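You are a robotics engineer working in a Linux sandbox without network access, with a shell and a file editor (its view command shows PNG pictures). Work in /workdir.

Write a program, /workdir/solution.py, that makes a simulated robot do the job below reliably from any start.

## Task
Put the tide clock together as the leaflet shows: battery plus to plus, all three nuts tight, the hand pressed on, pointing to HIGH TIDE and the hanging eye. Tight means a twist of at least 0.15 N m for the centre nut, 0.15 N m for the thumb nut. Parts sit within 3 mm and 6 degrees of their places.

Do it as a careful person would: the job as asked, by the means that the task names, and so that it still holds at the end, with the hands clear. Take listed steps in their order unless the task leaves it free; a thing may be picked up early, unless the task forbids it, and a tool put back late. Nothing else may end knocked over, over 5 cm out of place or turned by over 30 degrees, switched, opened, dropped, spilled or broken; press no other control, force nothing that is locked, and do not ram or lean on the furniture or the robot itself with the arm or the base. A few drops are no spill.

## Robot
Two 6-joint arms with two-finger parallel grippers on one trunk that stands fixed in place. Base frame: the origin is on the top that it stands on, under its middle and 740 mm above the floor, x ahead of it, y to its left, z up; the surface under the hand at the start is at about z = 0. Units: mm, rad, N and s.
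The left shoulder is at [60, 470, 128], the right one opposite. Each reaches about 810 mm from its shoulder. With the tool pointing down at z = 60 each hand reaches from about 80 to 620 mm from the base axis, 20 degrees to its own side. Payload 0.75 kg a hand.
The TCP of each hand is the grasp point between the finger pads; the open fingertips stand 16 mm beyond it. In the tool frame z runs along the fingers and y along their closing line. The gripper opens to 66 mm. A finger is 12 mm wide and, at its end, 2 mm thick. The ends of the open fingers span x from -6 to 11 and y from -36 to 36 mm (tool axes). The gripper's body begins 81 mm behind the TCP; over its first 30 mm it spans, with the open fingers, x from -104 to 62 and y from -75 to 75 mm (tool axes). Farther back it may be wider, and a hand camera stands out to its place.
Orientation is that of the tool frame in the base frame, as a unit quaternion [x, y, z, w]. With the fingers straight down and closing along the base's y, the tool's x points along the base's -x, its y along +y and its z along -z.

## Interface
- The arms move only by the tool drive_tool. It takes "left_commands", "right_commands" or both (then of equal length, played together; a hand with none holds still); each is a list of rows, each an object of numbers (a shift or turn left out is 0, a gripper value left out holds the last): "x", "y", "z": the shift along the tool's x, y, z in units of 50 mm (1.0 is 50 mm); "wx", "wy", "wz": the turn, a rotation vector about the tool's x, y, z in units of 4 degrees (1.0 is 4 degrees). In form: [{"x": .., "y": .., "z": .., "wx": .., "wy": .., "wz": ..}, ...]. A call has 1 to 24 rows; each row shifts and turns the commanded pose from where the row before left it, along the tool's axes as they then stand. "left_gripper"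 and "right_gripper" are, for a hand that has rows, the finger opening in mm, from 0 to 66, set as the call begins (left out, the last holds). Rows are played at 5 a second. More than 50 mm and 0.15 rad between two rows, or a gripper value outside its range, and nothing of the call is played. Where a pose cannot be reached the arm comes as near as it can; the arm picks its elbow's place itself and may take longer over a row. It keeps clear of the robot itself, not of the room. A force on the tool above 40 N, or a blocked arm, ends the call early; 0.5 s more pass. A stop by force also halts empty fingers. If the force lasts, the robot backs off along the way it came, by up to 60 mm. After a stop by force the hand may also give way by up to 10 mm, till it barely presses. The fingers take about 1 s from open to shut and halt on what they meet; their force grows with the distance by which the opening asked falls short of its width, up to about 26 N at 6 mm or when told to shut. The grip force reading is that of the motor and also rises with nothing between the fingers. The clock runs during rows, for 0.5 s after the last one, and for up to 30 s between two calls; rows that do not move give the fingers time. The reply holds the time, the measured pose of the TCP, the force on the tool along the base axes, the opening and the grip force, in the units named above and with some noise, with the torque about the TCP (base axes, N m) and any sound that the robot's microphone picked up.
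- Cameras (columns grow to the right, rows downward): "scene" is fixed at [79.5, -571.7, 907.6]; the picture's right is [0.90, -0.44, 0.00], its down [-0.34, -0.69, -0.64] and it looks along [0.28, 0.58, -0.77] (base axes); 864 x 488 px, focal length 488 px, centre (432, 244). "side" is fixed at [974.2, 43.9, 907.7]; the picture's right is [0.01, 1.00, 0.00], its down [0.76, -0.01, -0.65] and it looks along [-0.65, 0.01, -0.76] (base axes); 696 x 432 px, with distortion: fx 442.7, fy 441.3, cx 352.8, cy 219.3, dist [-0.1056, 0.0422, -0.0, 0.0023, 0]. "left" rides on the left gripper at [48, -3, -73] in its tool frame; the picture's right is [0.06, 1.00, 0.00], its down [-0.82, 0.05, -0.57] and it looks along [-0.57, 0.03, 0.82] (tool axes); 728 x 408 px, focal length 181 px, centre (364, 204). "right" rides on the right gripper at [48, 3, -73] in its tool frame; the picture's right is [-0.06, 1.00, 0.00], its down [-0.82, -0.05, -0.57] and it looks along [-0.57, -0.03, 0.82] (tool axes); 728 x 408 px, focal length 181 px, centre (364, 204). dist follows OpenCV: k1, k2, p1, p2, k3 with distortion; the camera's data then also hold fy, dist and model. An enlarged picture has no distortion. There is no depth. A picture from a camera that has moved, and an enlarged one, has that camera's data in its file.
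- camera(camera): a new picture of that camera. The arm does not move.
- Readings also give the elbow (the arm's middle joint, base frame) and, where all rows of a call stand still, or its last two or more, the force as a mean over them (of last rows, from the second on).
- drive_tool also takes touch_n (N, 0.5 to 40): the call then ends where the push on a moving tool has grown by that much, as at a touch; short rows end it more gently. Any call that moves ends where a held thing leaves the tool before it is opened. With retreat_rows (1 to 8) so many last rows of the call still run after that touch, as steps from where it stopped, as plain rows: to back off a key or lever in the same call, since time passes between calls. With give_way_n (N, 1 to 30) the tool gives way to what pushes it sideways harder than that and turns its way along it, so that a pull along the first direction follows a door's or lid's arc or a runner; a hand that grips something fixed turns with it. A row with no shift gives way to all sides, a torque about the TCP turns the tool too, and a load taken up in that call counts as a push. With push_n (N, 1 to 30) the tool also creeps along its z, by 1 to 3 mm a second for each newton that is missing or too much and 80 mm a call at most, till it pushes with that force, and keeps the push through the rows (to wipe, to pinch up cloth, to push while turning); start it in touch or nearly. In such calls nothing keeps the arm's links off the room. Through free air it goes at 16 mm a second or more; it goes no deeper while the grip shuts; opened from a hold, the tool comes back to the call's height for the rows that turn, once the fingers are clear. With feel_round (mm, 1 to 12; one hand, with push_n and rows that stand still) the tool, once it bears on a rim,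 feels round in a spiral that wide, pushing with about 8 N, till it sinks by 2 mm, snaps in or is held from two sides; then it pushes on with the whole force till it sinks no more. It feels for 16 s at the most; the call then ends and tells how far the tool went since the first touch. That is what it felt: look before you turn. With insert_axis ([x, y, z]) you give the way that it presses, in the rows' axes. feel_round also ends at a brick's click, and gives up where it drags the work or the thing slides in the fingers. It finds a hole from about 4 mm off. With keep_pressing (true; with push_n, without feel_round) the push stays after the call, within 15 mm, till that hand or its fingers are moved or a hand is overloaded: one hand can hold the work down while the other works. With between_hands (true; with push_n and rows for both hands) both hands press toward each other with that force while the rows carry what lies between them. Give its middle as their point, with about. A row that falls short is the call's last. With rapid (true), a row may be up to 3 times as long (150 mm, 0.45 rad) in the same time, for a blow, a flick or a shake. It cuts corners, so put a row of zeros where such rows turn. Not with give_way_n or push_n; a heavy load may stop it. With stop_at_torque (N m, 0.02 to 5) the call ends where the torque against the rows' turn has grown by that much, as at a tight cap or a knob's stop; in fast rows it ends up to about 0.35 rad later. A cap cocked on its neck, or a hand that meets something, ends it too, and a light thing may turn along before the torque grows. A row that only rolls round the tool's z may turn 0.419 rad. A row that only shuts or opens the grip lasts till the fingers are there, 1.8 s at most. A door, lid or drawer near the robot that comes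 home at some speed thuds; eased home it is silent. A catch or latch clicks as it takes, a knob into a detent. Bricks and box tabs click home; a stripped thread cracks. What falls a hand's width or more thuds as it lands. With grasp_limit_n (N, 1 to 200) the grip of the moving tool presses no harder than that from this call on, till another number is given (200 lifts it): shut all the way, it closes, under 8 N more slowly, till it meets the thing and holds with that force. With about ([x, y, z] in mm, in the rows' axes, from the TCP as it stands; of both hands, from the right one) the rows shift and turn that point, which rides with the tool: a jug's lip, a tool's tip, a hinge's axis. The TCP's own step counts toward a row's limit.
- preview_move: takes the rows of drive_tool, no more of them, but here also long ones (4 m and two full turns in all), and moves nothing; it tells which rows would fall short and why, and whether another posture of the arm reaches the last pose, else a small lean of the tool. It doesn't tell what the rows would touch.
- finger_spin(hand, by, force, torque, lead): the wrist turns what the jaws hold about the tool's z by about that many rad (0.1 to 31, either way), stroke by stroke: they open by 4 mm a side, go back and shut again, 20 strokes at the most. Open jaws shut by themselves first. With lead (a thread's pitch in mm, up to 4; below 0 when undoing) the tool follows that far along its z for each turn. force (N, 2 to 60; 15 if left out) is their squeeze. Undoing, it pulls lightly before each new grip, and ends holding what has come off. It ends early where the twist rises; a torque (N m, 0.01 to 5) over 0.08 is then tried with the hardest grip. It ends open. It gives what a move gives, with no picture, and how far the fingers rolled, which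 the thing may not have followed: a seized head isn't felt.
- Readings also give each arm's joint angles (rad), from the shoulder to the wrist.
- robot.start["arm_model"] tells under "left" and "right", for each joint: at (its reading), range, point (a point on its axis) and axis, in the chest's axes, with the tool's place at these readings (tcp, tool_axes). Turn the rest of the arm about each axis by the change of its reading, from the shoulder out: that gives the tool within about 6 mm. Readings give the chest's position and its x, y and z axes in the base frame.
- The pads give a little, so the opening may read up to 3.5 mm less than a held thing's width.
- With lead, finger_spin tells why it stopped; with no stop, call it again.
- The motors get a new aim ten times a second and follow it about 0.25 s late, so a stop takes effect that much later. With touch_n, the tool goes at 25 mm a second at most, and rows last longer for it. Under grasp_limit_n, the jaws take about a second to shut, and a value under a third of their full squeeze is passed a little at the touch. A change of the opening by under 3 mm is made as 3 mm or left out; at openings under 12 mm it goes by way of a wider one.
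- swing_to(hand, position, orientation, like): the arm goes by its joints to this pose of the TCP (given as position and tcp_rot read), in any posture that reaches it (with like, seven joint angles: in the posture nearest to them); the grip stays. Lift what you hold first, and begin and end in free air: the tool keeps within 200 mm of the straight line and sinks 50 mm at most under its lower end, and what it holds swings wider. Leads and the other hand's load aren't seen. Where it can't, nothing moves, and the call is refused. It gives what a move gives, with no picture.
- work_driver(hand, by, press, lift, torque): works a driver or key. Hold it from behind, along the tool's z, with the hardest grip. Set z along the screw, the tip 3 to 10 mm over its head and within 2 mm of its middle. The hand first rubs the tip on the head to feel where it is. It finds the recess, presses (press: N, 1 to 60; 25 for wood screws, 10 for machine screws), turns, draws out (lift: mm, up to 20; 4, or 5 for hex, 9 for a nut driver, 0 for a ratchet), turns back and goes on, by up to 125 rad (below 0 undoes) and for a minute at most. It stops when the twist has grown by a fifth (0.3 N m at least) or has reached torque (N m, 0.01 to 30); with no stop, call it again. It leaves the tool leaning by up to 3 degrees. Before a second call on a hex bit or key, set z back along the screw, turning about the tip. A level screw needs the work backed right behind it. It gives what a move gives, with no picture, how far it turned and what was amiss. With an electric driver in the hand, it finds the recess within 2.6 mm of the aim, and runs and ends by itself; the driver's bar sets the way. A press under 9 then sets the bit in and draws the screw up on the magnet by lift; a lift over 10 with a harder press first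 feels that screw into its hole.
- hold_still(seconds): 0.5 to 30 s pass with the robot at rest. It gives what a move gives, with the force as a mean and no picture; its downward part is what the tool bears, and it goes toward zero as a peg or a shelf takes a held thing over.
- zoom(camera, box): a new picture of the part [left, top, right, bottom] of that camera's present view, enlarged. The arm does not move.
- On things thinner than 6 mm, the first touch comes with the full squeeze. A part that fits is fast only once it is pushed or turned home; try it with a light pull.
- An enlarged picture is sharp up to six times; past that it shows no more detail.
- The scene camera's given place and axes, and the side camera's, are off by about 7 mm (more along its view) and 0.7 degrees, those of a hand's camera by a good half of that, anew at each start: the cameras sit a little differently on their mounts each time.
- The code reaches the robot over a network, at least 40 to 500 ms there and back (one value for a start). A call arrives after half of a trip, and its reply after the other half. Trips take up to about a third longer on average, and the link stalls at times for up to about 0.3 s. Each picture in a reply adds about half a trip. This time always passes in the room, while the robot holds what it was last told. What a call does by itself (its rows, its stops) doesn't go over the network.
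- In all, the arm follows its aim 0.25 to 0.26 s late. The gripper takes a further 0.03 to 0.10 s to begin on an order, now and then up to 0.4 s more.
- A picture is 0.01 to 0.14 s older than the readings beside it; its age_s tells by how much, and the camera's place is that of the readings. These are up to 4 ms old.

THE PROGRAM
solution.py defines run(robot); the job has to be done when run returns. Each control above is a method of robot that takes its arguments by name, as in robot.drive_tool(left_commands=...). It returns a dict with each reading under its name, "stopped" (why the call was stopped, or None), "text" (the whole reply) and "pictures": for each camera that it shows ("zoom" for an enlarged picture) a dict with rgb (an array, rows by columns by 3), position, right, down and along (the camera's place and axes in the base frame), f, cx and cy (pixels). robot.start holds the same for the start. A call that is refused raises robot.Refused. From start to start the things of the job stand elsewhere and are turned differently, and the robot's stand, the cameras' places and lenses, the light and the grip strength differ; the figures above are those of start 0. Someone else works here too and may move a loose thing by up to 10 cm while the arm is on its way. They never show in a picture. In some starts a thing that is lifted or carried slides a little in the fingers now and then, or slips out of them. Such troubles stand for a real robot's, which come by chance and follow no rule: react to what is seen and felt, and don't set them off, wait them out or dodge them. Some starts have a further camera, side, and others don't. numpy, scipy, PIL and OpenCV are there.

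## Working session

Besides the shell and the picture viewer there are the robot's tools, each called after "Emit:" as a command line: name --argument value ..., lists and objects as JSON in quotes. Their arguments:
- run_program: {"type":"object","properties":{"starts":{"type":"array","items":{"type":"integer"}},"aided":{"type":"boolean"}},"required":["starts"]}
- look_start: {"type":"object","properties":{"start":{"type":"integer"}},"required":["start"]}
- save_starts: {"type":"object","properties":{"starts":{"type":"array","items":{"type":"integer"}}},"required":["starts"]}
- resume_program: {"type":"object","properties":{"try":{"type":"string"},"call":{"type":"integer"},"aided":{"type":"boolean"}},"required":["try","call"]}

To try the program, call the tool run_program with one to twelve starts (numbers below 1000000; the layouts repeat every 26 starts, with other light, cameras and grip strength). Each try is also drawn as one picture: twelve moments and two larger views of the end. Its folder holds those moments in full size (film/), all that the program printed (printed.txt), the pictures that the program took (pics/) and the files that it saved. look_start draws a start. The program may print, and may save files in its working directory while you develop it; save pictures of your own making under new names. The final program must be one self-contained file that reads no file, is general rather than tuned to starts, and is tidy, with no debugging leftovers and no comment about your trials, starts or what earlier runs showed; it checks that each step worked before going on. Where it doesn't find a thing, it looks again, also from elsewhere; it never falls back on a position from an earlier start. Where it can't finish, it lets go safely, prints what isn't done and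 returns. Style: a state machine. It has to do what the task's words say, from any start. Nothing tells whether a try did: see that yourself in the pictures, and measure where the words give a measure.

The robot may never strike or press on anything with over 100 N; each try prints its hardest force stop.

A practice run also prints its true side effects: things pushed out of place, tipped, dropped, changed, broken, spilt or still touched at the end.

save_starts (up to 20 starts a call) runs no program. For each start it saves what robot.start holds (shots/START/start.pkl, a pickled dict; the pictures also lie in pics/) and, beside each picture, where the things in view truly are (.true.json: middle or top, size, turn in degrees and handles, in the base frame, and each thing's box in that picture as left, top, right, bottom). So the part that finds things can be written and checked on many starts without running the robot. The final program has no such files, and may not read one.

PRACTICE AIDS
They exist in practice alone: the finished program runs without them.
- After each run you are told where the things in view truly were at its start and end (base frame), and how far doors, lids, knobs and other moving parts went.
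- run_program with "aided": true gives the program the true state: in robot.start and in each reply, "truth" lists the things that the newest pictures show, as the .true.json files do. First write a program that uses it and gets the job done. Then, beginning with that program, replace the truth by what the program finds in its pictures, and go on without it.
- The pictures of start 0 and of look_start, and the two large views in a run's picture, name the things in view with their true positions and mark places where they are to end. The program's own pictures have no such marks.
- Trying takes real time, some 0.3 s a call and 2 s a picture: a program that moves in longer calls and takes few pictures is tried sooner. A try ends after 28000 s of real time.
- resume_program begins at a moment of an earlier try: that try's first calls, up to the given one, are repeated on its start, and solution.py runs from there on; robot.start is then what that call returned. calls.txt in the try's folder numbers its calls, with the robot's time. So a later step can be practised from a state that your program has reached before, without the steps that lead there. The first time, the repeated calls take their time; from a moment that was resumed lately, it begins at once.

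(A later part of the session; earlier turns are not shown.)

```bash
cd /workdir; cat src/a_geometry.py src/b_vision.py
```

```text
from collections import Counter
from contextlib import suppress
from enum import Enum, auto
from functools import lru_cache
from itertools import product
from operator import itemgetter

import cv2
import numpy as np
from scipy.optimize import least_squares
from scipy.spatial.transform import Rotation

# ---------------------------------------------------------------- geometry

X, Y, Z = np.eye(3)
DEG = np.pi / 180
norm = np.linalg.norm


def unit(v):
    return v / norm(v, axis=-1, keepdims=True)


def wrap(angle, period=2 * np.pi):
    return (angle + period / 2) % period - period / 2


def turn(rotvec):
    return cv2.Rodrigues(np.array(rotvec, float))[0]


def rotvec(R):
    return Rotation.from_matrix(R[:3, :3]).as_rotvec()


def pose(R=np.eye(3), p=(0, 0, 0)):
    T = np.eye(4)
    T[:3, :3], T[:3, 3] = R[:3, :3], p
    return T


def shift(x=0, y=0, z=0):
    return pose(p=(x, y, z))


def spin(axis, angle):
    return pose(turn(axis * angle))


def inv(T):
    return pose(T[:3, :3].T, -T[:3, 3] @ T[:3, :3])


def apply(T, points):
    return np.asarray(points, float) @ T[:3, :3].T + T[:3, 3]


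def nudge(T, step):
    """T shifted by step[:3] and turned by step[3:], in its own axes."""
    return T @ pose(turn(step[3:]), step[:3])


def between(A, B):
    """The step that nudges A into B."""
    D = inv(A) @ B
    return np.r_[D[:3, 3], rotvec(D)]


def yaw_of(T):
    return np.arctan2(T[1, 0] - T[0, 1], T[0, 0] + T[1, 1])


def tilt_of(T):
    return np.arccos(np.clip(T[2, 2], -1, 1))


def upright(p, yaw=0.0):
    return pose(turn(Z * yaw), p)


# -------------------------------------------------------------- kinematics

SHOULDER = {"left": np.array([60.0, 470, 128]), "right": np.array([60.0, -470, 128])}
JOINT_SIGNS = {"left": np.array([-1, 1, 1, -1, 1, -1]), "right": np.ones(6)}
UPPER_ARM, FOREARM, HAND_LENGTH = np.array([59.55, 0, 300]), 300.0, 199.7
JOINT_AXES = (Z, Y, Y, Z, Y, Z)
LINKS = (0 * Z, UPPER_ARM, FOREARM * Z, 0 * Z, 0 * Z, HAND_LENGTH * Z)
JOINT_LOW = np.array([-3.0, -1.75, 0.33, -3.0, -1.78, -3.0])
JOINT_HIGH = np.array([3.0, 1.18, 3.0, 3.0, 2.15, 3.0])
JOINT_STIFFNESS = np.array([150, 400, 550, 70, 140, 22])      # N m per rad
DOWN = spin(Y, np.pi)


def link_frames(side, q):
    """The frame at the far end of each link; the last one is the tool's."""
    T, frames = pose(p=SHOULDER[side]), []
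    for axis, link, angle in zip(JOINT_AXES, LINKS, q):
        R = turn(axis * angle)
        T = T @ pose(R, R @ link)
        frames.append(T)
    return frames


def forward(side, q):
    return link_frames(side, q)[-1]


def inverse(side, T):
    """Elbow-up joint angles for a tool pose, or None if it is too far away."""
    wrist = T[:3, 3] - HAND_LENGTH * T[:3, 2] - SHOULDER[side]
    upper, reach = norm(UPPER_ARM), norm(wrist)
    cosine = (reach ** 2 - upper ** 2 - FOREARM ** 2) / (2 * upper * FOREARM)
    if abs(cosine) >= 1:
        return None
    bend, crank = np.arccos(cosine), np.arctan2(UPPER_ARM[0], UPPER_ARM[2])
    waist = np.arctan2(wrist[1], wrist[0])
    shoulder = (np.arctan2(norm(wrist[:2]), wrist[2]) - crank
                - np.arctan2(FOREARM * np.sin(bend), upper + FOREARM * cosine))
    elbow = bend + crank
    W = (turn(Z * waist) @ turn(Y * (shoulder + elbow))).T @ T[:3, :3]
    return np.array([waist, shoulder, elbow, np.arctan2(W[1, 2], W[0, 2]),
                     np.arccos(np.clip(W[2, 2], -1, 1)), np.arctan2(W[2, 1], -W[2, 0])])


def within_limits(q):
    return q is not None and bool(np.all(q > JOINT_LOW) and np.all(q < JOINT_HIGH))


def jacobian(side, q, point):
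    """Speed of a point riding on the tool, and the tool's rate of turn, per joint."""
    frames = link_frames(side, q)
    axes = np.array([T[:3, :3] @ axis for T, axis in zip(frames, JOINT_AXES)])
    pivots = np.array([SHOULDER[side]] + [T[:3, 3] for T in frames[:-1]])
    return np.c_[np.cross(axes, point - pivots), axes].T


# ------------------------------------------------------ fitting shapes to pictures

class Solid:
    """A convex body that hides edges: half spaces, a round wall, a bore."""

    def __init__(self, planes, centre=(0, 0), radius=None, bore=None):
        self.planes = np.array(planes, float)
        self.centre, self.radius, self.bore = np.array(centre, float), radius, bore

    def distance(self, points):
        d = (points @ self.planes[:, :3].T - self.planes[:, 3]).max(1)
        if self.radius:
            r = norm(points[:, :2] - self.centre, axis=1)
            d = np.maximum(d, np.maximum(r - self.radius, self.bore - r) if self.bore else r - self.radius)
        return d

    def _chord(self, start, way, radius):
        (x, y), (dx, dy) = (start[:, :2] - self.centre).T, way[:, :2].T
        a, b = dx * dx + dy * dy + 1e-12, x * dx + y * dy
        root = np.sqrt(np.maximum(b * b - a * (x * x + y * y - radius ** 2), 0))
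        return (-b - root) / a, (-b + root) / a

    def hides(self, points, eye, skin=0.08):
        way, normals = eye - points, self.planes[:, :3]
        room = self.planes[:, 3:] - skin - normals @ points.T
        rate = normals @ way.T
        t = room / np.where(np.abs(rate) < 1e-9, 1e-9, rate)
        enter = np.where(rate <= -1e-9, t, 0).max(0).clip(0)
        leave = np.where(rate > -1e-9, t, 1).min(0).clip(max=1)
        if self.radius:
            a, b = self._chord(points, way, self.radius - skin)
            enter, leave = np.maximum(enter, a), np.minimum(leave, b)
        hidden = leave > enter
        if self.bore:
            a, b = self._chord(points, way, self.bore + skin)
            hidden &= (enter < a) | (leave > b)
        return hidden


class Shape:
    """The edges of a part as sample points with tangents, its solids, and shapes mounted on it."""

    def __init__(self, spacing):
        self.spacing, self.solids, self.riders = spacing, [], []
        self.points, self.tangents = np.zeros((0, 3)), np.zeros((0, 3))
        self.flanks, self.traced = np.zeros((0, 4)), []

    def carry(self, riders):
        self.riders, self.traced = riders, []

    def _steps(self, length):
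        n = max(2, int(length / self.spacing))
        return (np.arange(n) + 0.5) / n

    def _add(self, points, tangents):
        self.points = np.r_[self.points, points]
        self.tangents = np.r_[self.tangents, tangents]

    def line(self, a, b):
        a, b = np.array(a, float), np.array(b, float)
        t = self._steps(norm(b - a))
        self._add(a + np.outer(t, b - a), np.tile(unit(b - a), (len(t), 1)))

    def outline(self, corners, z):
        for a, b in zip(corners, corners[1:]):
            self.line((*a, z), (*b, z))

    def rectangle(self, x0, x1, y0, y1, z):
        self.outline([(x0, y0), (x1, y0), (x1, y1), (x0, y1), (x0, y0)], z)

    def circle(self, radius, z, centre=(0, 0), arc=(0, 2 * np.pi)):
        a = arc[0] + (arc[1] - arc[0]) * self._steps(radius * (arc[1] - arc[0]))
        c, s = np.cos(a), np.sin(a)
        self._add(np.c_[centre[0] + radius * c, centre[1] + radius * s, 0 * a + z],
                  np.c_[-s, c, 0 * a])

    def flank(self, radius, z0, z1, centre=(0, 0)):
        """The two outlines of an upright cylinder, which follow the viewer."""
        z = z0 + (z1 - z0) * self._steps(z1 - z0)
        for r in (radius, -radius):
            self.flanks = np.r_[self.flanks, np.c_[np.tile(centre, (len(z), 1)), z, 0 * z + r]]

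    def cylinder(self, radius, z0, z1, centre=(0, 0), bore=None):
        self.solids.append(Solid([(0, 0, 1, z1), (0, 0, -1, -z0)], centre, radius, bore))

    def drum(self, radius, z0, z1, centre=(0, 0)):
        """A cylinder with all its edges."""
        self.cylinder(radius, z0, z1, centre)
        self.flank(radius, z0, z1, centre)
        for z in (z0, z1):
            self.circle(radius, z, centre)

    def box(self, x0, x1, y0, y1, z0, z1):
        self.solids.append(Solid(np.c_[np.r_[np.eye(3), -np.eye(3)], [x1, y1, z1, -x0, -y0, -z0]]))

    def prism(self, corners, z0, z1):
        """A plate with all its level edges; the corners go counter-clockwise."""
        corners = np.array([*corners, corners[0]], float)
        normals = unit(np.diff(corners, axis=0)[:, ::-1] * [1, -1])
        sides = [(*normal, 0, normal @ corner) for normal, corner in zip(normals, corners)]
        self.solids.append(Solid([(0, 0, 1, z1), (0, 0, -1, -z0), *sides]))
        for z in (z0, z1):
            self.outline(corners, z)

    def distance(self, points):
        return np.min([solid.distance(points) for solid in self.solids]
                      + [shape.distance(apply(inv(T), points)) for shape, T in self.riders], axis=0)

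    def hides(self, points, eye, skin=0.08, but=None):
        hidden = np.zeros(len(points), bool)
        for solid in self.solids:
            hidden |= solid.hides(points, eye, skin)
        for i, (shape, T) in enumerate(self.riders):
            if i != but:
                hidden |= shape.hides(apply(inv(T), points), apply(inv(T), eye), min(skin, -0.7))
        return hidden

    def seen_from(self, eye):
        """The points and tangents of the edges that an eye can see."""
        for earlier, edges in self.traced:
            if norm(eye - earlier) < 0.025 * norm(eye):
                return edges
        self.traced = [(eye, self._trace(eye))] + self.traced[:20]
        return self.traced[0][1]

    def _trace(self, eye):
        axis, r = self.flanks[:, :3], self.flanks[:, 3:]
        way = (eye - axis) * [1, 1, 0]
        sine = np.clip(r / (norm(way, axis=1, keepdims=True) + 1e-9), -1, 1)
        way = unit(way + 1e-9 * X)
        rims = axis + r * (way * sine + np.cross(Z, way) * np.sqrt(1 - sine ** 2))
        rims = rims[np.abs(sine[:, 0]) < 0.8]
        points = np.r_[self.points, rims]
        tangents = np.r_[self.tangents, np.tile(Z, (len(rims), 1))]
        shown = ~self.hides(points, eye)
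        points, tangents = points[shown], tangents[shown]
        for i, (shape, T) in enumerate(self.riders):
            edges, along = shape.seen_from(apply(inv(T), eye))
            shown = ~self.hides(apply(T, edges), eye, but=i)
            points, tangents = np.r_[points, apply(T, edges)[shown]], np.r_[tangents, along[shown] @ T[:3, :3].T]
        return points, tangents


class View:
    """A picture, the pose of its camera, and the things that stand in its way."""

    def __init__(self, picture):
        self.rgb = np.ascontiguousarray(picture["rgb"], np.uint8)
        axes = np.array([picture[k] for k in ("right", "down", "along")], float).T
        self.T = pose(Rotation.from_matrix(axes).as_matrix(), picture["position"])
        self.f = float(picture["f"])
        self.centre = np.array([picture["cx"], picture["cy"]], float) - 0.5
        self.size = np.array(self.rgb.shape[1::-1])
        self.smooth = cv2.GaussianBlur(self.rgb.astype(np.float32), (0, 0), 0.8)
        self.screens = []

    def project(self, points):
        c = apply(inv(self.T), points)
        return self.f * c[..., :2] / np.maximum(c[..., 2:], 1e-3) + self.centre

    def ray(self, pixels):
        d = (np.asarray(pixels, float) - self.centre) / self.f
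        return unit(d @ self.T[:3, :2].T + self.T[:3, 2])

    def on_level(self, pixels, z):
        d = self.ray(pixels)
        return self.T[:3, 3] + d * (z - self.T[2, 3]) / np.minimum(d[..., 2:], -1e-3)

    def shows(self, points, border=3):
        uv = self.project(points)
        shown = np.all((uv > border) & (uv < self.size - 1 - border), axis=1)
        for shape, T, margin in self.screens:
            local = inv(T)
            shown &= ~shape.hides(apply(local, points), apply(local, self.T[:3, 3]), -margin)
        return shown

    def sample(self, pixels):
        grid = np.asarray(pixels, np.float32)
        flat = cv2.remap(self.smooth, grid.reshape(len(grid), -1, 2), None, cv2.INTER_LINEAR,
                         borderMode=cv2.BORDER_REPLICATE)
        return flat.reshape(*grid.shape[:-1], 3)

    def edge_strength(self, pixels, normals, reach):
        """Contrast across the model's edge, at each pixel step along its normals."""
        along = normals[:, ::-1] * [1, -1]
        steps = np.arange(-reach - 2, reach + 3)[None, :, None, None]
        lanes = np.array([-1.5, 0, 1.5])[None, None, :, None]
        strip = self.sample(pixels[:, None, None] + steps * normals[:, None, None]
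                            + lanes * along[:, None, None])
        mean = strip.mean(2)
        across = norm(mean[:, 2:] - mean[:, :-2], axis=2) / 2
        askew = norm(strip[:, 1:-1, 2] - strip[:, 1:-1, 0], axis=2) / 3
        return across, askew


class Fit:
    """A fitted pose and how firmly the picture holds it.

    Of the model's edge points it tells how many were found, their share of all,
    and that share among the edges of the direction in which it is `weakest`.
    """

    def __init__(self, T, information=np.zeros((6, 6)), count=0, share=0.0, weakest=0.0):
        self.T, self.information, self.count, self.share, self.weakest = T, information, count, share, weakest


def spread(mm, degrees):
    """Information matrix of a pose known to so many mm and degrees, in its own axes."""
    return np.diag(np.r_[np.ones(3) * mm, np.ones(3) * degrees * DEG] ** -2.0)


def match_edges(view, shape, T, reach_mm):
    """For each visible model point, the picture's three best edges across it."""
    points, tangents = shape.seen_from(apply(inv(T), view.T[:3, 3]))
    shown = view.shows(apply(T, points))
    points, tangents = points[shown], tangents[shown]
    if len(points) < 8:
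        return None
    uv = view.project(apply(T, points))
    normals = unit(view.project(apply(T, points + 0.01 * tangents)) - uv + 1e-12)[:, ::-1] * [1, -1]
    scale = view.f / np.median(apply(inv(view.T) @ T, points)[:, 2])
    reach = int(np.clip(reach_mm * scale, 3, 60))
    strength, askew = view.edge_strength(uv, normals, reach)
    before, here, after = strength[:, :-2], strength[:, 1:-1], strength[:, 2:]
    peak = (here >= before) & (here > after) & (here > 1.2) & (askew[:, 1:-1] < 0.5 * here + 0.3)
    offsets = np.arange(-reach, reach + 1) + (before - after) / (2 * (before - 2 * here + after) - 1e-6)
    order = np.argsort(-here * peak, axis=1)[:, :3]
    power = np.take_along_axis(here * peak, order, 1)
    offsets = np.where(power > 0, np.take_along_axis(offsets, order, 1), 0)
    weights = np.sqrt(power / (power[:, :1] + 1e-6)) * power / (power + 3)
    return points, normals, (uv * normals).sum(1)[:, None] + offsets, weights, scale


def pixel_rates(view, T, points, normals):
    """How far each edge point moves across itself for a nudge of the part."""
    local = inv(view.T) @ T
    c = apply(local, points)
    g = np.c_[normals, -(normals * c[:, :2]).sum(1) / c[:, 2]] * view.f / c[:, 2:] @ local[:3, :3]
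    return np.c_[g, np.cross(points, g)]


def fit(views, shape, guess, prior, reach=3.0, expected=None):
    """Pull a shape onto the edges in the views, narrowing the search from `reach` mm."""
    T, expected = guess, guess if expected is None else expected
    for stage in np.geomspace(reach, 0.3, 2 + int(1.6 * np.log2(reach / 0.3))):
        matches = [(v, *m) for v in views if (m := match_edges(v, shape, T, stage))]
        if not matches:
            return Fit(guess)
        for _ in range(4):
            rates, misses, trust, found = [], [], [], []
            for view, points, normals, places, weights, scale in matches:
                gaps = places - (view.project(apply(T, points)) * normals).sum(1)[:, None]
                width = max(0.4 * stage * scale, 0.7)
                votes = weights / (1 + (gaps / width) ** 2) ** 2
                best = np.arange(len(gaps)), votes.argmax(1)
                rates.append(pixel_rates(view, T, points, normals))
                misses.append(gaps[best])
                trust.append(votes[best] / (2 * width) ** 2)
                found.append((weights[best] > 0.15) & (np.abs(gaps[best]) < 1.5 * width))
            J, r, w, found = (np.concatenate(a) for a in (rates, misses, trust, found))
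            information = J.T @ (J * w[:, None])
            T = nudge(T, np.linalg.solve(information + prior, J.T @ (w * r) + prior @ between(T, expected)))
    normals = np.concatenate([match[2] for match in matches])
    shares = np.linalg.solve(normals.T @ normals + np.eye(2), normals[found].T @ normals[found])
    return Fit(T, information, int(found.sum()), found.mean(), np.linalg.eigvals(shares).real.min())
```

```bash
cd /workdir; cat src/c_shapes.py src/d_parts.py
```

```text
# ------------------------------------------------------------------ shapes
# Each part's origin is under its middle (or its spindle); x points to the
# hanging eye once it is mounted. The battery's z runs to its plus end.

STUD_Y, STUD_TOP, POST_TOP, BACK_TOP, BOARD_TOP = 69.0, 70.0, 48.0, 18.0, 8.0


def back_shape():
    s = Shape(3)
    s.circle(80, BACK_TOP)
    s.cylinder(80, 0, BACK_TOP)
    s.spacing = 1.5
    s.circle(11, 7, (89, 0), (-2, 2))
    s.cylinder(11, 0, 7, (89, 0))
    for half in (22.4, 25.4):
        for z in (BACK_TOP, 23):
            s.rectangle(9 - half, 9 + half, -half, half, z)
    s.box(-35, -23, -25.4, 25.4, 0, 22)
    for way in (1, -1):
        wall, clip, contact = (sorted(way * np.array(span)) for span in ((22.4, 25.4), (15, 21), (25.4, 28.6)))
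        s.box(9 + wall[0], 9 + wall[1], -25.4, 25.4, 0, 23)
        s.box(-16.4, 34.4, *wall, 0, 23)
        post = (0, way * STUD_Y)
        s.drum(6, BACK_TOP, POST_TOP, post)
        s.flank(2.9, POST_TOP, STUD_TOP - 2, post)
        s.cylinder(2.9, 0, STUD_TOP - 1, post)
        s.circle(1.95, STUD_TOP, post)
        for z in (BACK_TOP, 22):
            s.line((-29 + way * 6, -14, z), (-29 + way * 6, 14, z))
        for x in (-39.3, -21.8):
            s.box(x, x + 3.1, *clip, 0, 29.2)
            for y in clip:
                s.line((x, y, 29.2), (x + 3.1, y, 29.2))
        for z in (BACK_TOP, 29.2):
            s.line((-39.3, clip[0], z), (-39.3, clip[1], z))
        s.box(-35, -23, *contact, 0, 30.8)
        for y, z in ((28.6, BACK_TOP), (28.6, 30.8), (25.4, 22)):
            s.line((-35, way * y, z), (-23, way * y, z))
    return s


def battery_shape():
    s = Shape(1)
    s.drum(7, -25, 25)
    s.circle(7, 11.45)
    return s


def movement_shape():
    s = Shape(1.5)
    corners = [(-13, -22), (31, -22), (31, 22), (-13, 22)]
    s.prism(corners, 0, 19.5)
    for corner in corners:
        s.line((*corner, 0), (*corner, 19.5))
    s.spacing = 0.8
    for radius, z0, z1, ridge in ((3.76, 24.5, 38, 30), (2.78, 39.5, 43, 43), (1.6, 43, 49, 49)):
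        s.flank(radius, z0, z1)
        s.cylinder(radius, 0, z1)
        s.circle(radius, ridge)
    return s


def dial_shape():
    s = Shape(3)
    for radius in (49, 45.75, 32.2):
        s.circle(radius, 3.2)
    s.cylinder(49, 0, 3.2)
    s.spacing = 0.8
    s.drum(10.5, 3.2, 11)
    s.circle(4.25, 11)
    s.outline([(45.7, 6.8), (32.1, 0), (45.7, -6.8), (45.7, 6.8)], 3.2)
    return s


def nut_shape(radius, height, bore):
    s = Shape(0.8)
    s.circle(radius, height)
    s.cylinder(radius - 0.2, 2.3, height)
    s.spacing = 0.45
    for r, z in ((bore, height), (bore, 1.2), (bore + 1.2, 0)):
        s.circle(r, z)
    s.spacing = 1.8
    s.flank(radius - 0.1, 2.3, height)
    s.circle(radius, 2.3)
    return s


def hand_shape():
    s = Shape(0.8)
    s.drum(7, 0, 9.8)
    s.prism([(6, -3.87), (39.9, -0.66), (39.9, 0.66), (6, 3.87)], 0.3, 1.75)
    s.prism([(-15.95, -4.92), (-6, -3.17), (-6, 3.17), (-15.95, 4.92)], 0.3, 1.75)
    return s


def rim_shape():
    s = Shape(3)
    for radius, z in ((50.9, 38), (50.9, 0.8), (54, 0.8)):
        s.circle(radius, z)
    s.cylinder(54, 0.8, 38, bore=50.9)
    s.cylinder(54.6, 37, 38, bore=50.9)
    for way in (1, -1):
        angle, ear = way * np.pi / 2, (0, way * STUD_Y)
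        s.spacing = 3
        s.circle(54.6, 38, arc=(angle + 0.2, angle + np.pi - 0.2))
        s.spacing = 1
        s.circle(3.4, 38, ear)
        s.cylinder(10.05, 30.3, 38, ear, 3.4)
        s.box(-8.85, 8.85, *sorted((way * 52, way * 64)), 30.3, 38)
        for z in (30.3, 38):
            s.circle(10.05, z, ear, (angle - 2.1, angle + 2.1))
            for x in (-8.85, 8.85):
                s.line((x, way * 55, z), (x, way * 62, z))
    return s


def finger_shape(opening):
    """Both fingers in the tool's frame: wedges that widen from their tips."""
    s = Shape(0.7)
    for way in (1, -1):
        y = opening / 2
        s.line((8.55, way * y, 16), (-1.7, way * y, 16))
        s.line((-1.7, way * y, 16), (-6.47, way * (y + 0.33), -9))
        s.line((8.55, way * (y + 1), 16), (13.7, way * (y + 11.5), -9))
        s.solids.append(Solid([(0, 0, 1, 16), (0, -way, 0, -y), (0, way, 0.42, y + 7.7),
                               (1, 0, 0.21, 11.9), (-1, 0, 0.19, 4.7)]))
        s.box(-15, 40, *sorted((way * (y + 6), way * (y + 35))), -90, -52)
    s.box(-104, 20, -75, 75, -120, -70)
    return s


def leaflet_shape():
    """The leaning sheet and the room behind it, from the middle of its lower edge."""
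    s = Shape(8)
    s.line((0, -210, 0), (0, 210, 0))
    s.spacing = 1
    for y in (-210, 210):
        s.line((0, y, 0), (12, y, 20))
    s.solids.append(Solid([(-0.866, 0, 0.5, 0), (1, 0, 0, 175), (0, 1, 0, 210), (0, -1, 0, 210), (0, 0, 1, 265)]))
    return s


def board_shape():
    s = Shape(8)
    s.box(-130, 130, -135, 135, -10, BOARD_TOP)
    for border in (0, 8):
        s.rectangle(border - 130, 130 - border, border - 135, 135 - border, BOARD_TOP)
    return s


def stand_shape():
    """The robot's pole and the feet of its arms."""
    s = Shape(8)
    s.cylinder(24, 0, 1000)
    s.cylinder(46, 0, 55)
    for shoulder in SHOULDER.values():
        s.cylinder(105, 0, 15, shoulder[:2])
        s.cylinder(78, 0, 190, shoulder[:2])
    return s


@lru_cache
def gripper_points(opening):
    """Points on the gripper's hull in the tool's frame, and the room each should keep."""
    points = [(x, way * (opening / 2 + y), 16 - up)
              for up in (0, 4, 8, 14, 20, 28, 36, 46, 58, 72, 86) for way in (1, -1)
              for x in np.linspace(-6 - 0.15 * up, 9 + 0.21 * up + max(up - 58, 0) / 2, 4)
              for y in np.linspace(0, 2 + 0.42 * up, 2 + up // 25)]
    points += [(x, y, z) for x in np.linspace(-104, 62, 7) for y in np.linspace(-75, 75, 7)
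               for z in (-81, -140) if z == -81 or abs(y) == 75 or x in (-104, 62)]
    points = np.array(points)
    return points, np.minimum(0.1 * (16 - points[:, 2]), 10)


# ------------------------------------------------------------------- parts

def pointing_down(p, yaw=0.0, lean=0.0):
    """A tool pose; the camera looks along `yaw`, and `lean` raises the fingers that way."""
    return upright(p, yaw) @ DOWN @ spin(Y, -lean)


def angles(count):
    return np.arange(count) * 2 * np.pi / count


def ring(radius, z, arc=(0, 360), count=16):
    a = np.linspace(*arc, count, endpoint=False) * DEG
    return np.c_[radius * np.cos(a), radius * np.sin(a), 0 * a + z]


def grid(xs, ys, zs):
    return np.array([(x, y, z) for x in xs for y in ys for z in zs], float)


class Thing:
    """Something on the table. Its pose T is None while it is unknown or in a hand."""

    def __init__(self, name, shape, extent, T=None):
        self.name, self.shape, self.extent, self.T = name, shape, extent, T


class Grasp:
    """The tool's pose in the part's frame, and the width that the fingers close on."""

    def __init__(self, T, width, lean=0.0):
        self.T, self.width, self.lean, self.cost = T, width, lean, 5 * abs(lean)


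def pinch(point, yaw, lean, width, rest=np.eye(4), ahead=2.0):
    """The grasp with the fingertips at a point of the part, `ahead` mm off the wrist's axis."""
    tips = pointing_down(np.add(point, 5 * abs(np.sin(lean)) * Z), yaw, lean)
    return Grasp(rest @ tips @ shift(-ahead, 0, -16), width, lean)


class Part(Thing):
    """A thing that can be recognised: by its edges, and by patches of colour.

    `face` is the middle of the side seen from above, `level` its usual height over the
    table. `attitudes` are the usual ways for it to lie, `tumbles` those after a fall.
    On the way to one of its `seats` it is steered by its `guides`: so many mm over the
    seat it has its `entry`, is stuck if still above its `perch`, and meets its `thread`.
    A part that has to be pressed home takes the push on its `crown`.
    """

    def __init__(self, name, shape, extent, face, level, attitudes, patches, grasps=(), seats=(), entry=0.0,
                 guides=ring(1, 0, count=2), perch=3.8, crown=None, pitch=0.0, thread=0.0, core=(0, 0, 0), tumbles=()):
        super().__init__(name, shape, extent)
        self.face, self.core, self.level, self.flat = np.array(face, float), np.array(core, float), level, attitudes[0]
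        self.patches, self.grasps, self.seats, self.entry, self.guides = patches, grasps, seats, entry, guides
        self.perch, self.crown, self.pitch, self.thread, self.is_nut = perch, crown, pitch, thread, pitch > 0
        self.guises = [[attitude @ shift(*-self.face) for attitude in attitudes]]
        if tumbles:
            poses = [tumble @ shift(*-self.core) for tumble in tumbles]
            self.guises.append([shift(z=-np.percentile(apply(T, shape.points)[:, 2], 80)) @ T for T in poses])
        self.in_hand, self.seat, self.fast, self.mounted, self.failed_grasps = None, None, False, False, []

    @property
    def spot(self):
        return apply(self.T, self.face)

    def fallen(self, T):
        return len(self.guises) > 1 and tilt_of(T) > 65 * DEG

    def patches_at(self, T):
        """Of a fallen part, only the colour of its core counts."""
        return [(self.patches[0][0], self.core + grid(*[(-3, 3)] * 3))] if self.fallen(T) else self.patches

    def lowest(self, T):
        return apply(T, self.shape.points)[:, 2].min()

    def lying(self, spot, yaw, attitude=None):
        """The part's pose when it touches the ground at a spot; flat, unless told otherwise."""
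        T = (self.flat if attitude is None else attitude) @ shift(*-self.face)
        return upright(spot - min(self.lowest(T), T[2, 3]) * Z, yaw) @ T

    def at_rest(self, T):
        """A fitted pose cleared of its noise: the roll of a lying cylinder, a slight tilt."""
        flat = self.flat
        if abs(flat[2, 2]) < 0.5:
            T = max((T @ spin(Z, a) for a in angles(180)), key=lambda U: (U @ inv(flat))[2, 2])
        if tilt_of(T @ inv(flat)) > 5 * DEG:
            return T
        return upright(apply(T, self.face), yaw_of(T @ inv(flat))) @ flat @ shift(*-self.face)


LEANS = np.radians([0, 10, -10, 20, -20, 32, -32])
FLAT = [spin(Z, a) for a in angles(36)]
MOVEMENT_TOP = BACK_TOP + 20
PIN_TOP = BACK_TOP + 50


def tipped(count, *turns):
    """Attitudes tipped about these axes by so many degrees, each facing `count` ways."""
    return [spin(Z, a) @ spin(axis, degrees * DEG) for axis, degrees in turns for a in angles(count)]


def make_board():
    def border(out):
        return np.r_[grid([-130 - out, 130 + out], range(-120, 121, 40), [BOARD_TOP]),
                     grid(range(-120, 121, 40), [-135 - out, 135 + out], [BOARD_TOP])]

    return Part("board", board_shape(), 190, (0, 0, BOARD_TOP), BOARD_TOP, [spin(Z, a) for a in angles(120)[:60]],
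                [("-table", border(-14)), ("table", border(9))])


def make_leaflet():
    return Part("leaflet", leaflet_shape(), 380, (0, 0, 0), 0, [spin(Z, a * DEG) for a in range(-30, 31, 2)],
                [("-table", grid([12, 30], range(-195, 196, 30), [0])), ("table", grid([-8], range(-195, 196, 30), [0])),
                 *(("table", grid([0, 10, 20], [y], [0])) for y in (-236, 236))])


def make_back():
    return Part("back", back_shape(), 105, (0, 0, BACK_TOP), BACK_TOP, FLAT,
                [("wood", ring(73, BACK_TOP)), ("-wood", ring(98, BACK_TOP)), ("-table", ring(8, 7) + 89 * X)])


def make_battery():
    rest = spin(Y, -np.pi / 2)
    return Part("battery", battery_shape(), 27, (0, 0, 0), 12, [T @ inv(rest) for T in FLAT],
                [("blue", grid([0], [-3, 3], range(-21, 8, 7))), ("red", grid([0], [-3, 3], [16, 21]))],
                [pinch((x, 0, -4), yaw, lean, 14, rest) for x in (0, -18, 18) for yaw in angles(2) for lean in LEANS],
                [upright((-29, 0, 29), -np.pi / 2) @ inv(rest)], 10, grid([0], [0], [-18, 18]), perch=8.5, crown=7)


def make_movement():
    return Part("movement", movement_shape(), 52, (9, 0, 19.5), 25, FLAT,
                [("dark", grid([-8, 9, 26], [-17, 17], [19.5])), ("warm", ring(2.5, 33, count=8)),
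                 *(("grey", ring(18.5, 19.5, (a, a + 90), 4) + 9 * X) for a in range(0, 360, 90))],
                [pinch((9, 0, 9.5), yaw, lean, 44) for yaw in angles(4) for lean in LEANS],
                [shift(z=BACK_TOP)], 5, ring(22, 0, count=4) + 9 * X, core=(9, 0, 10),
                tumbles=tipped(24, (X, 90), (X, -90), (Y, 90), (Y, -90), (Y, 135)))


def make_dial():
    return Part("dial", dial_shape(), 51, (0, 0, 3.2), 21, FLAT,
                [("blue", np.r_[ring(36, 3.2, (20, 85), 6), ring(36, 3.2, (-20, -85), 6)]),
                 ("warm", ring(36, 3.2, (100, 270))), ("light", ring(17, 3.2)), ("red", grid([40, 43], [0], [3.2]))],
                [pinch((0, 0, 5), yaw + np.pi / 8, lean, 19.8) for yaw in angles(8) for lean in LEANS],
                [shift(z=MOVEMENT_TOP)], PIN_TOP - MOVEMENT_TOP)


def make_nut(name, radius, height, bore, tint, place, tip, pitch):
    return Part(name, nut_shape(radius, height, bore), 19, (0, 0, height), height + 4,
                [np.eye(4)] + tipped(8, (Y, 24), (Y, 45)),
                [(tint, ring(8, height)), ("-table", ring(8, height))],
                [pinch((0, 0, 3.5), yaw, lean, 2 * radius, ahead=1) for yaw in angles(24) for lean in LEANS],
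                [upright(place, a) for a in angles(24)], tip - place[2], perch=12.8, pitch=pitch, thread=6.7,
                core=(0, 0, height / 2 + 0.5), tumbles=[DOWN] + tipped(12, (Y, 90)) + tipped(8, (Y, 145)))


def make_hand():
    return Part("hand", hand_shape(), 41, (0, 0, 1.8), 7, [spin(Z, a) for a in angles(48)],
                [("red", grid([-13, 12, 17, 22, 27], [0], [1.8])), ("red", ring(3, 5, count=6)),
                 ("-red", grid([17, 22, 27], [-7, 7], [1.8])), ("-blue", ring(13, 1.8))],
                [pinch((0, 0, 2.5), yaw, lean, 14) for yaw in angles(2) for lean in LEANS],
                [shift(z=61)], PIN_TOP - 61, perch=5.5, crown=11,
                core=(0, 0, 6), tumbles=tipped(36, (X, 180), (X, 90), (X, -90)))


def make_rim():
    walls = [a + half for a in np.radians([0, 25, -25, 50, -50]) for half in angles(2)]
    return Part("rim", rim_shape(), 88, (0, 0, 38), 45, FLAT[:18],
                [("brass", ring(52.7, 38, count=24)), ("warm", grid([-6, 6], [-72, -62, 62, 72], [38])),
                 ("-brass", ring(15, 38))],
                [pinch((52.7 * np.cos(a), 52.7 * np.sin(a), 26), a + np.pi / 2 + half, lean, 3.5)
                 for a in walls for half in angles(2) for lean in LEANS],
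                [upright(BACK_TOP * Z, a) for a in angles(2)], STUD_TOP - POST_TOP,
                grid([0], [-STUD_Y, STUD_Y], [30]))


def make_parts():
    """The loose parts in the leaflet's order."""
    return [make_battery(), make_movement(), make_dial(),
            make_nut("centre nut", 10.95, 11, 4.33, "grey", (0, 0, MOVEMENT_TOP + 11), PIN_TOP, 1.25),
            make_hand(), make_rim(),
            *(make_nut("thumb nut", 11.47, 13, 3.32, "warm", (0, y, POST_TOP + 8), STUD_TOP, 1.0)
              for y in (-STUD_Y, STUD_Y))]
```

```bash
cd /workdir; cat src/d_search.py src/f_calib.py
```

```text
# ------------------------------------------------------- recognising things

TABLE_LOW, TABLE_HIGH = np.array([-30, -620]), np.array([700, 740])
LEDGES = (0, 18, 38)        # heights at which a dropped part may lie: the table, the back, the dial
CLEAR = 0.6                 # a fit of this merit leaves no doubt


def ramp(x, a, b):
    return np.clip((x - a) / (b - a), 0, 1)


def tint(name, rgb, level):
    """How well colours, from 0 to 1, answer to a name; `level` is the table's brightness."""
    if name[0] == "-":
        return 1 - tint(name[1:], rgb, level)
    r, g, b = np.moveaxis(np.log(rgb + 8), -1, 0)
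    red, yellow, light = r - g, g - b, rgb[..., 1] / level
    return {"table": lambda: ramp(yellow - red, 0.06, 0.13) * ramp(red, 0.06, 0.01) * ramp(light, 1.75, 1.5),
            "grey": lambda: ramp(abs(yellow - red), 0.2, 0.1) * ramp(abs(red + yellow - 0.1), 0.4, 0.25),
            "red": lambda: ramp(red - yellow, 0.15, 0.4),
            "blue": lambda: ramp(red + yellow, 0, -0.15),
            "warm": lambda: np.maximum(ramp(red + yellow, 0.22, 0.42) * ramp(yellow, 0.12, 0.24), ramp(r, 5.4, 5.5)),
            "brass": lambda: np.maximum(ramp(yellow - red, 0.15, 0.3) * ramp(yellow, 0.22, 0.35), ramp(g, 5.4, 5.5)),
            "wood": lambda: ramp(red, 0.17, 0.28) * ramp(abs(yellow - red), 0.3, 0.17),
            "dark": lambda: ramp(light, 1.05, 0.65),
            "light": lambda: ramp(light, 0.85, 1.15)}[name]()


def table_level(view):
    rgb = view.smooth[::6, ::6].reshape(-1, 3)
    green = rgb[tint("table", rgb, 255) > 0.5, 1]
    return np.median(np.r_[green[green > 50], np.full(100, 120.0)])


class TopView:
    """A view redrawn as seen from above, true to scale at one height. Rows run along x."""

    def __init__(self, view, level, cell, low=None, high=None):
        if low is None:
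            corners = view.on_level(grid([0, 1], [0, 1], [0])[:, :2] * view.size, level)[:, :2]
            low, high = (np.clip(c, TABLE_LOW, TABLE_HIGH) for c in (corners.min(0), corners.max(0)))
        x, y = np.meshgrid(*(np.arange(a, b + cell, cell) for a, b in zip(low, high)), indexing="ij")
        self.points = np.dstack([x, y, 0 * x + level])
        pixels = view.project(self.points).astype(np.float32)
        blur = 0.4 * cell * view.f / max(view.T[2, 3] - level, 60)
        source = cv2.GaussianBlur(view.smooth, (0, 0), blur) if blur > 0.8 else view.smooth
        self.rgb = cv2.remap(source, pixels, None, cv2.INTER_LINEAR, borderMode=cv2.BORDER_REPLICATE)
        u, v = np.meshgrid(*(np.arange(0, n, 8) for n in view.size))
        clear = view.shows(view.on_level(np.c_[u.ravel(), v.ravel()], level), border=-1).reshape(u.shape)
        self.shown = cv2.remap(clear.astype(np.float32), pixels / 8, None, cv2.INTER_LINEAR) > 0.99

    def edges(self, directions=8):
        """For each direction across an edge, how clearly such an edge passes near each cell."""
        gx, gy = (cv2.Sobel(self.rgb, cv2.CV_32F, *order, scale=1 / 8) for order in ((0, 1), (1, 0)))
        xx, yy, xy = ((a * b).sum(2) for a, b in ((gx, gx), (gy, gy), (gx, gy)))
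        power = xx + yy + 1e-6
        clear = self.shown * power / (power + 12)
        return [cv2.dilate(clear * ramp(((xx - yy) * np.cos(a) + 2 * xy * np.sin(a)) / power, 0.55, 0.9),
                           np.ones((2, 2))) for a in angles(directions)]


def likely_poses(view, part, count, guise=0, lift=0.0):
    """Where the part's outline and colours match best: (score, [poses]) for each place."""
    cell, poses = max(1.25, part.extent / 60), part.guises[guise]
    top, level = TopView(view, part.level + lift, cell), table_level(view)
    pad = int(part.extent * 1.2 / cell) + 2
    layers = top.edges() + [np.where(top.shown, tint(name, top.rgb, level), 0.25) for name, _ in part.patches]
    layers = np.pad(np.array(layers, np.float32), ((0, 0), (pad, pad), (pad, pad)))

    def probes(T):
        points, tangents = part.shape.seen_from(apply(inv(T), 1e4 * Z))
        near = np.abs(apply(T, points)[:, 2]) < 6 + 15 * (guise or part.is_nut)
        some = np.flatnonzero(near)[np.linspace(0, near.sum() - 1, 48).astype(int)]
        along = tangents[some] @ T[:2, :3].T
        direction = np.round(np.arctan2(along[:, 0], -along[:, 1]) * 8 / np.pi).astype(int) % 8
        groups = [(direction, points[some])]
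        groups += [(np.full(len(p), 8 + i), p) for i, (_, p) in enumerate(part.patches_at(T))]
        return [np.c_[layer, np.round(apply(T, p)[:, :2] / cell).astype(int) + pad] @ strides for layer, p in groups]

    def scores(cells, templates):
        return np.array([np.prod([flat[cells[:, None] + group].mean(1) + 0.1 for group in groups], axis=0)
                         for groups in templates])

    flat, strides = layers.ravel(), np.array(layers.strides) // 4
    templates = [probes(T) for T in poses]
    rng = np.random.default_rng(0)
    blend = [rng.choice(np.concatenate(group), 64) for group in zip(*templates)]
    rough = top.shown[::2, ::2].astype(np.float32)
    rough[rough > 0] = scores(2 * np.argwhere(rough) @ strides[1:], [blend])[0]
    peaks = np.argwhere((rough > 0) & (rough == cv2.dilate(rough, np.ones((5, 5)))))
    peaks = 2 * peaks[np.argsort(-rough[tuple(peaks.T)])[:40]]
    around = np.argwhere(np.ones((9, 9))) - 4
    places = np.clip((peaks[:, None] + around).reshape(-1, 2), 0, np.array(top.shown.shape) - 1)
    if top.shown.sum() < 12000:
        places = np.argwhere(top.shown)
    table = scores(places @ strides[1:], templates)
    found = []
    while len(found) < count and table.size and table.max() > 0:
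        near = norm(places - places[table.max(0).argmax()], axis=1) < 8
        ranks = np.argsort(-table[:, near].max(1))[:5]
        spots = top.points[tuple(places[near][table[ranks][:, near].argmax(1)].T)]
        found.append((table.max(), [shift(*p) @ poses[i] for i, p in zip(ranks, spots)]))
        table[:, near] = 0
    return found


def colour_match(views, part, T):
    """How well the part's patches show their colours, from 0 to 1."""
    marks = []
    for name, patch in part.patches_at(T):
        points = apply(T, patch)
        seen = [tint(name, v.sample(v.project(points)), table_level(v))[v.shows(points)] for v in views]
        marks.append((np.concatenate(seen).sum() + 0.25) / (sum(map(len, seen)) + 0.5))
    return np.prod(ramp(np.array(marks), -0.15, 0.6))


def jittered(T, mm, degrees, count=6):
    """T and some poses around it, for a fit to start from."""
    steps = np.random.default_rng(int(10 * mm)).normal(size=(count, 6)) * np.repeat([mm, degrees * DEG], 3)
    return [T] + [nudge(T, step) for step in steps]


def merit(views, part, found):
    """How well edges and colours bear a fit out. Nuts mirror their surroundings: close up, edges decide."""
    edges = found.count / (found.count / max(found.share, 1e-3) + 15)
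    edges *= ramp(found.weakest, 0.25 * found.share, 0.6 * found.share + 1e-3)
    colours, close = colour_match(views, part, found.T), len(views) > 1
    if close:
        edges *= ramp(part.lowest(found.T), -7, -3)
    return edges * (0.9 + 0.1 * colours if close and part.is_nut else colours)


def best_fit(views, part, guesses, prior=spread(8, 12)):
    """The merit of the best fit from any of the guesses, and its pose."""
    fits = [fit(views, part.shape, guess, prior, max(4, part.extent / 12)) for guess in guesses]
    return max(((merit(views, part, found), found.T) for found in fits), key=itemgetter(0))


def close_fit(views, part, guess):
    """The part in close views: as it is thought to lie, or else fallen over or on top of something."""
    def search(guesses, guise, lift):
        shown = [T for view in views for _, poses in likely_poses(view, part, 1, guise, lift) for T in poses]
        mark, T = best_fit(views, part, guesses + shown or [guess])
        if part.is_nut:
            turned = [pose(U, apply(T, part.core)) @ shift(*-part.core) for U in part.guises[guise]]
            mark, T = best_fit(views, part, [T] + turned)
        for mm, degrees in ((2.5, 6), (1.2, 2)):
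            mark, T = best_fit(views, part, jittered(T, mm, degrees))
        return mark, T

    best = search([guess], part.fallen(guess), max(apply(guess, part.face)[2] - part.level, 0))
    for lift, guise in product(LEDGES, range(len(part.guises))):
        if best[0] < CLEAR:
            best = max(best, search([], guise, lift), key=itemgetter(0))
    for mm in (5, 4, 3, 2):
        if 0.25 < best[0] < CLEAR + 0.15:
            best = max(best, best_fit(views, part, jittered(best[1], mm, 1.5 * mm, 8)), key=itemgetter(0))
    return best


def candidates(views, part, count=6, anyhow=False):
    """Poses at which the views may show the part, the best first, with their marks."""
    found = []
    for lift, guise in product(LEDGES, range(len(part.guises))) if anyhow else [(0, 0)]:
        places = [(*place, view) for view in views for place in likely_poses(view, part, 4, guise, lift)]
        places.sort(key=itemgetter(0), reverse=True)
        for score, poses, view in places[:count]:
            if score > 0.3 * places[0][0]:
                mark, T = best_fit([view], part, poses, spread(4, 8))
                found.append((mark * score ** 0.25, T))
    found.sort(key=itemgetter(0), reverse=True)
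    return [(mark, T) for i, (mark, T) in enumerate(found)
            if all(norm((apply(T, part.face) - apply(U, part.face))[:2]) > 16 for _, U in found[:i])]


# ------------------------------------------------------------- calibration

class Sighting:
    """A shape's pose in the camera's frame, with weights for a least-squares fit."""

    def __init__(self, view, found):
        self.q, self.T = view.q, inv(view.T) @ found.T
        doubt = np.linalg.inv(found.information + spread(100, 100)) + np.linalg.inv(spread(0.12, 0.05))
        self.weights = np.linalg.cholesky(np.linalg.inv(doubt)).T

    def misses(self, camera, T):
        return self.weights @ between(T, camera @ self.T)


def sight_fingers(arm, rng):
    view = arm.look(apply(arm.tool, [(3, -40, 8), (3, 40, 8)]), 14)
    view.screens = []
    fits = [fit([view], view.fingers, view.tool @ shift(*rng.normal(size=3) * 4), spread(8, 0.4), 5)
            for _ in range(20)]
    found = max(fits, key=lambda f: f.count)
    return Sighting(view, found) if found.share > 0.85 else None


def sight_back(view, back, rng):
    guesses = [back.T] + [T for _, poses in likely_poses(view, back, 1) for T in poses[:3]]
    for mm, degrees in ((0, 0), (3, 2), (8, 4)):
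        starts = [nudge(T, rng.normal(size=6) * np.repeat([mm, degrees * DEG], 3)) for T in guesses * (1 + mm // 2)]
        found = max((fit([view], back.shape, T, spread(15, 4), 6) for T in starts), key=lambda f: f.count)
        found = max((fit([view], back.shape, T, spread(50, 20)) for T in jittered(found.T, 1.5, 1, 3)),
                    key=lambda f: f.count)
        if found.share > 0.78 and found.count > 200:
            return Sighting(view, found)
    return None


def fit_errors(arm, fingers, sightings, back, freedom):
    """Fit the arm's errors so that all its pictures agree on where the back is."""
    def moved(x):
        return back @ upright((freedom * x[0], freedom * x[1], 0), freedom * x[2] / 200)

    def misses(x):
        arm.set_errors(x[3:] * ERROR_SIZES)
        T = moved(x)
        return np.concatenate([x, fingers.misses(arm.mount, np.eye(4)),
                               *(s.misses(arm.tool_at(s.q) @ arm.mount, T) for s in sightings)])

    x = least_squares(misses, np.r_[0, 0, 0, arm.errors / ERROR_SIZES], loss="soft_l1", f_scale=2,
                      max_nfev=15, ftol=1e-4).x
    misfit = np.abs(misses(x)[len(x) + 6:]).reshape(-1, 6).max(1)
    return moved(x), misfit


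def calibration_poses(arm, point):
    """Free poses that look at the point, each as unlike the ones before as can be."""
    draws = np.random.default_rng(0).uniform([190, -np.pi, -0.15, -0.25], [330, np.pi, 0.7, 0.25], (400, 4))
    poses = [T for T in (arm.vantage(point, *draw) for draw in draws)
             if (q := arm.joints_for(T)) is not None and 0.45 < q[4] < 1.85 and abs(q[3]) < 1.2 and q[2] > 0.7
             and T[2, 3] > 125 and arm.clearance(T, OPEN) > 35]
    joints = np.array([arm.joints_for(T) for T in poses]).reshape(-1, 6) * [3, 1.5, 1.5, 1, 1, 0.5]
    gaps = 10 - norm(joints - np.median(joints, axis=0), axis=1)
    for _ in poses:
        best = gaps.argmax()
        gaps = np.minimum(gaps, norm(joints - joints[best], axis=1))
        yield poses[best]
```

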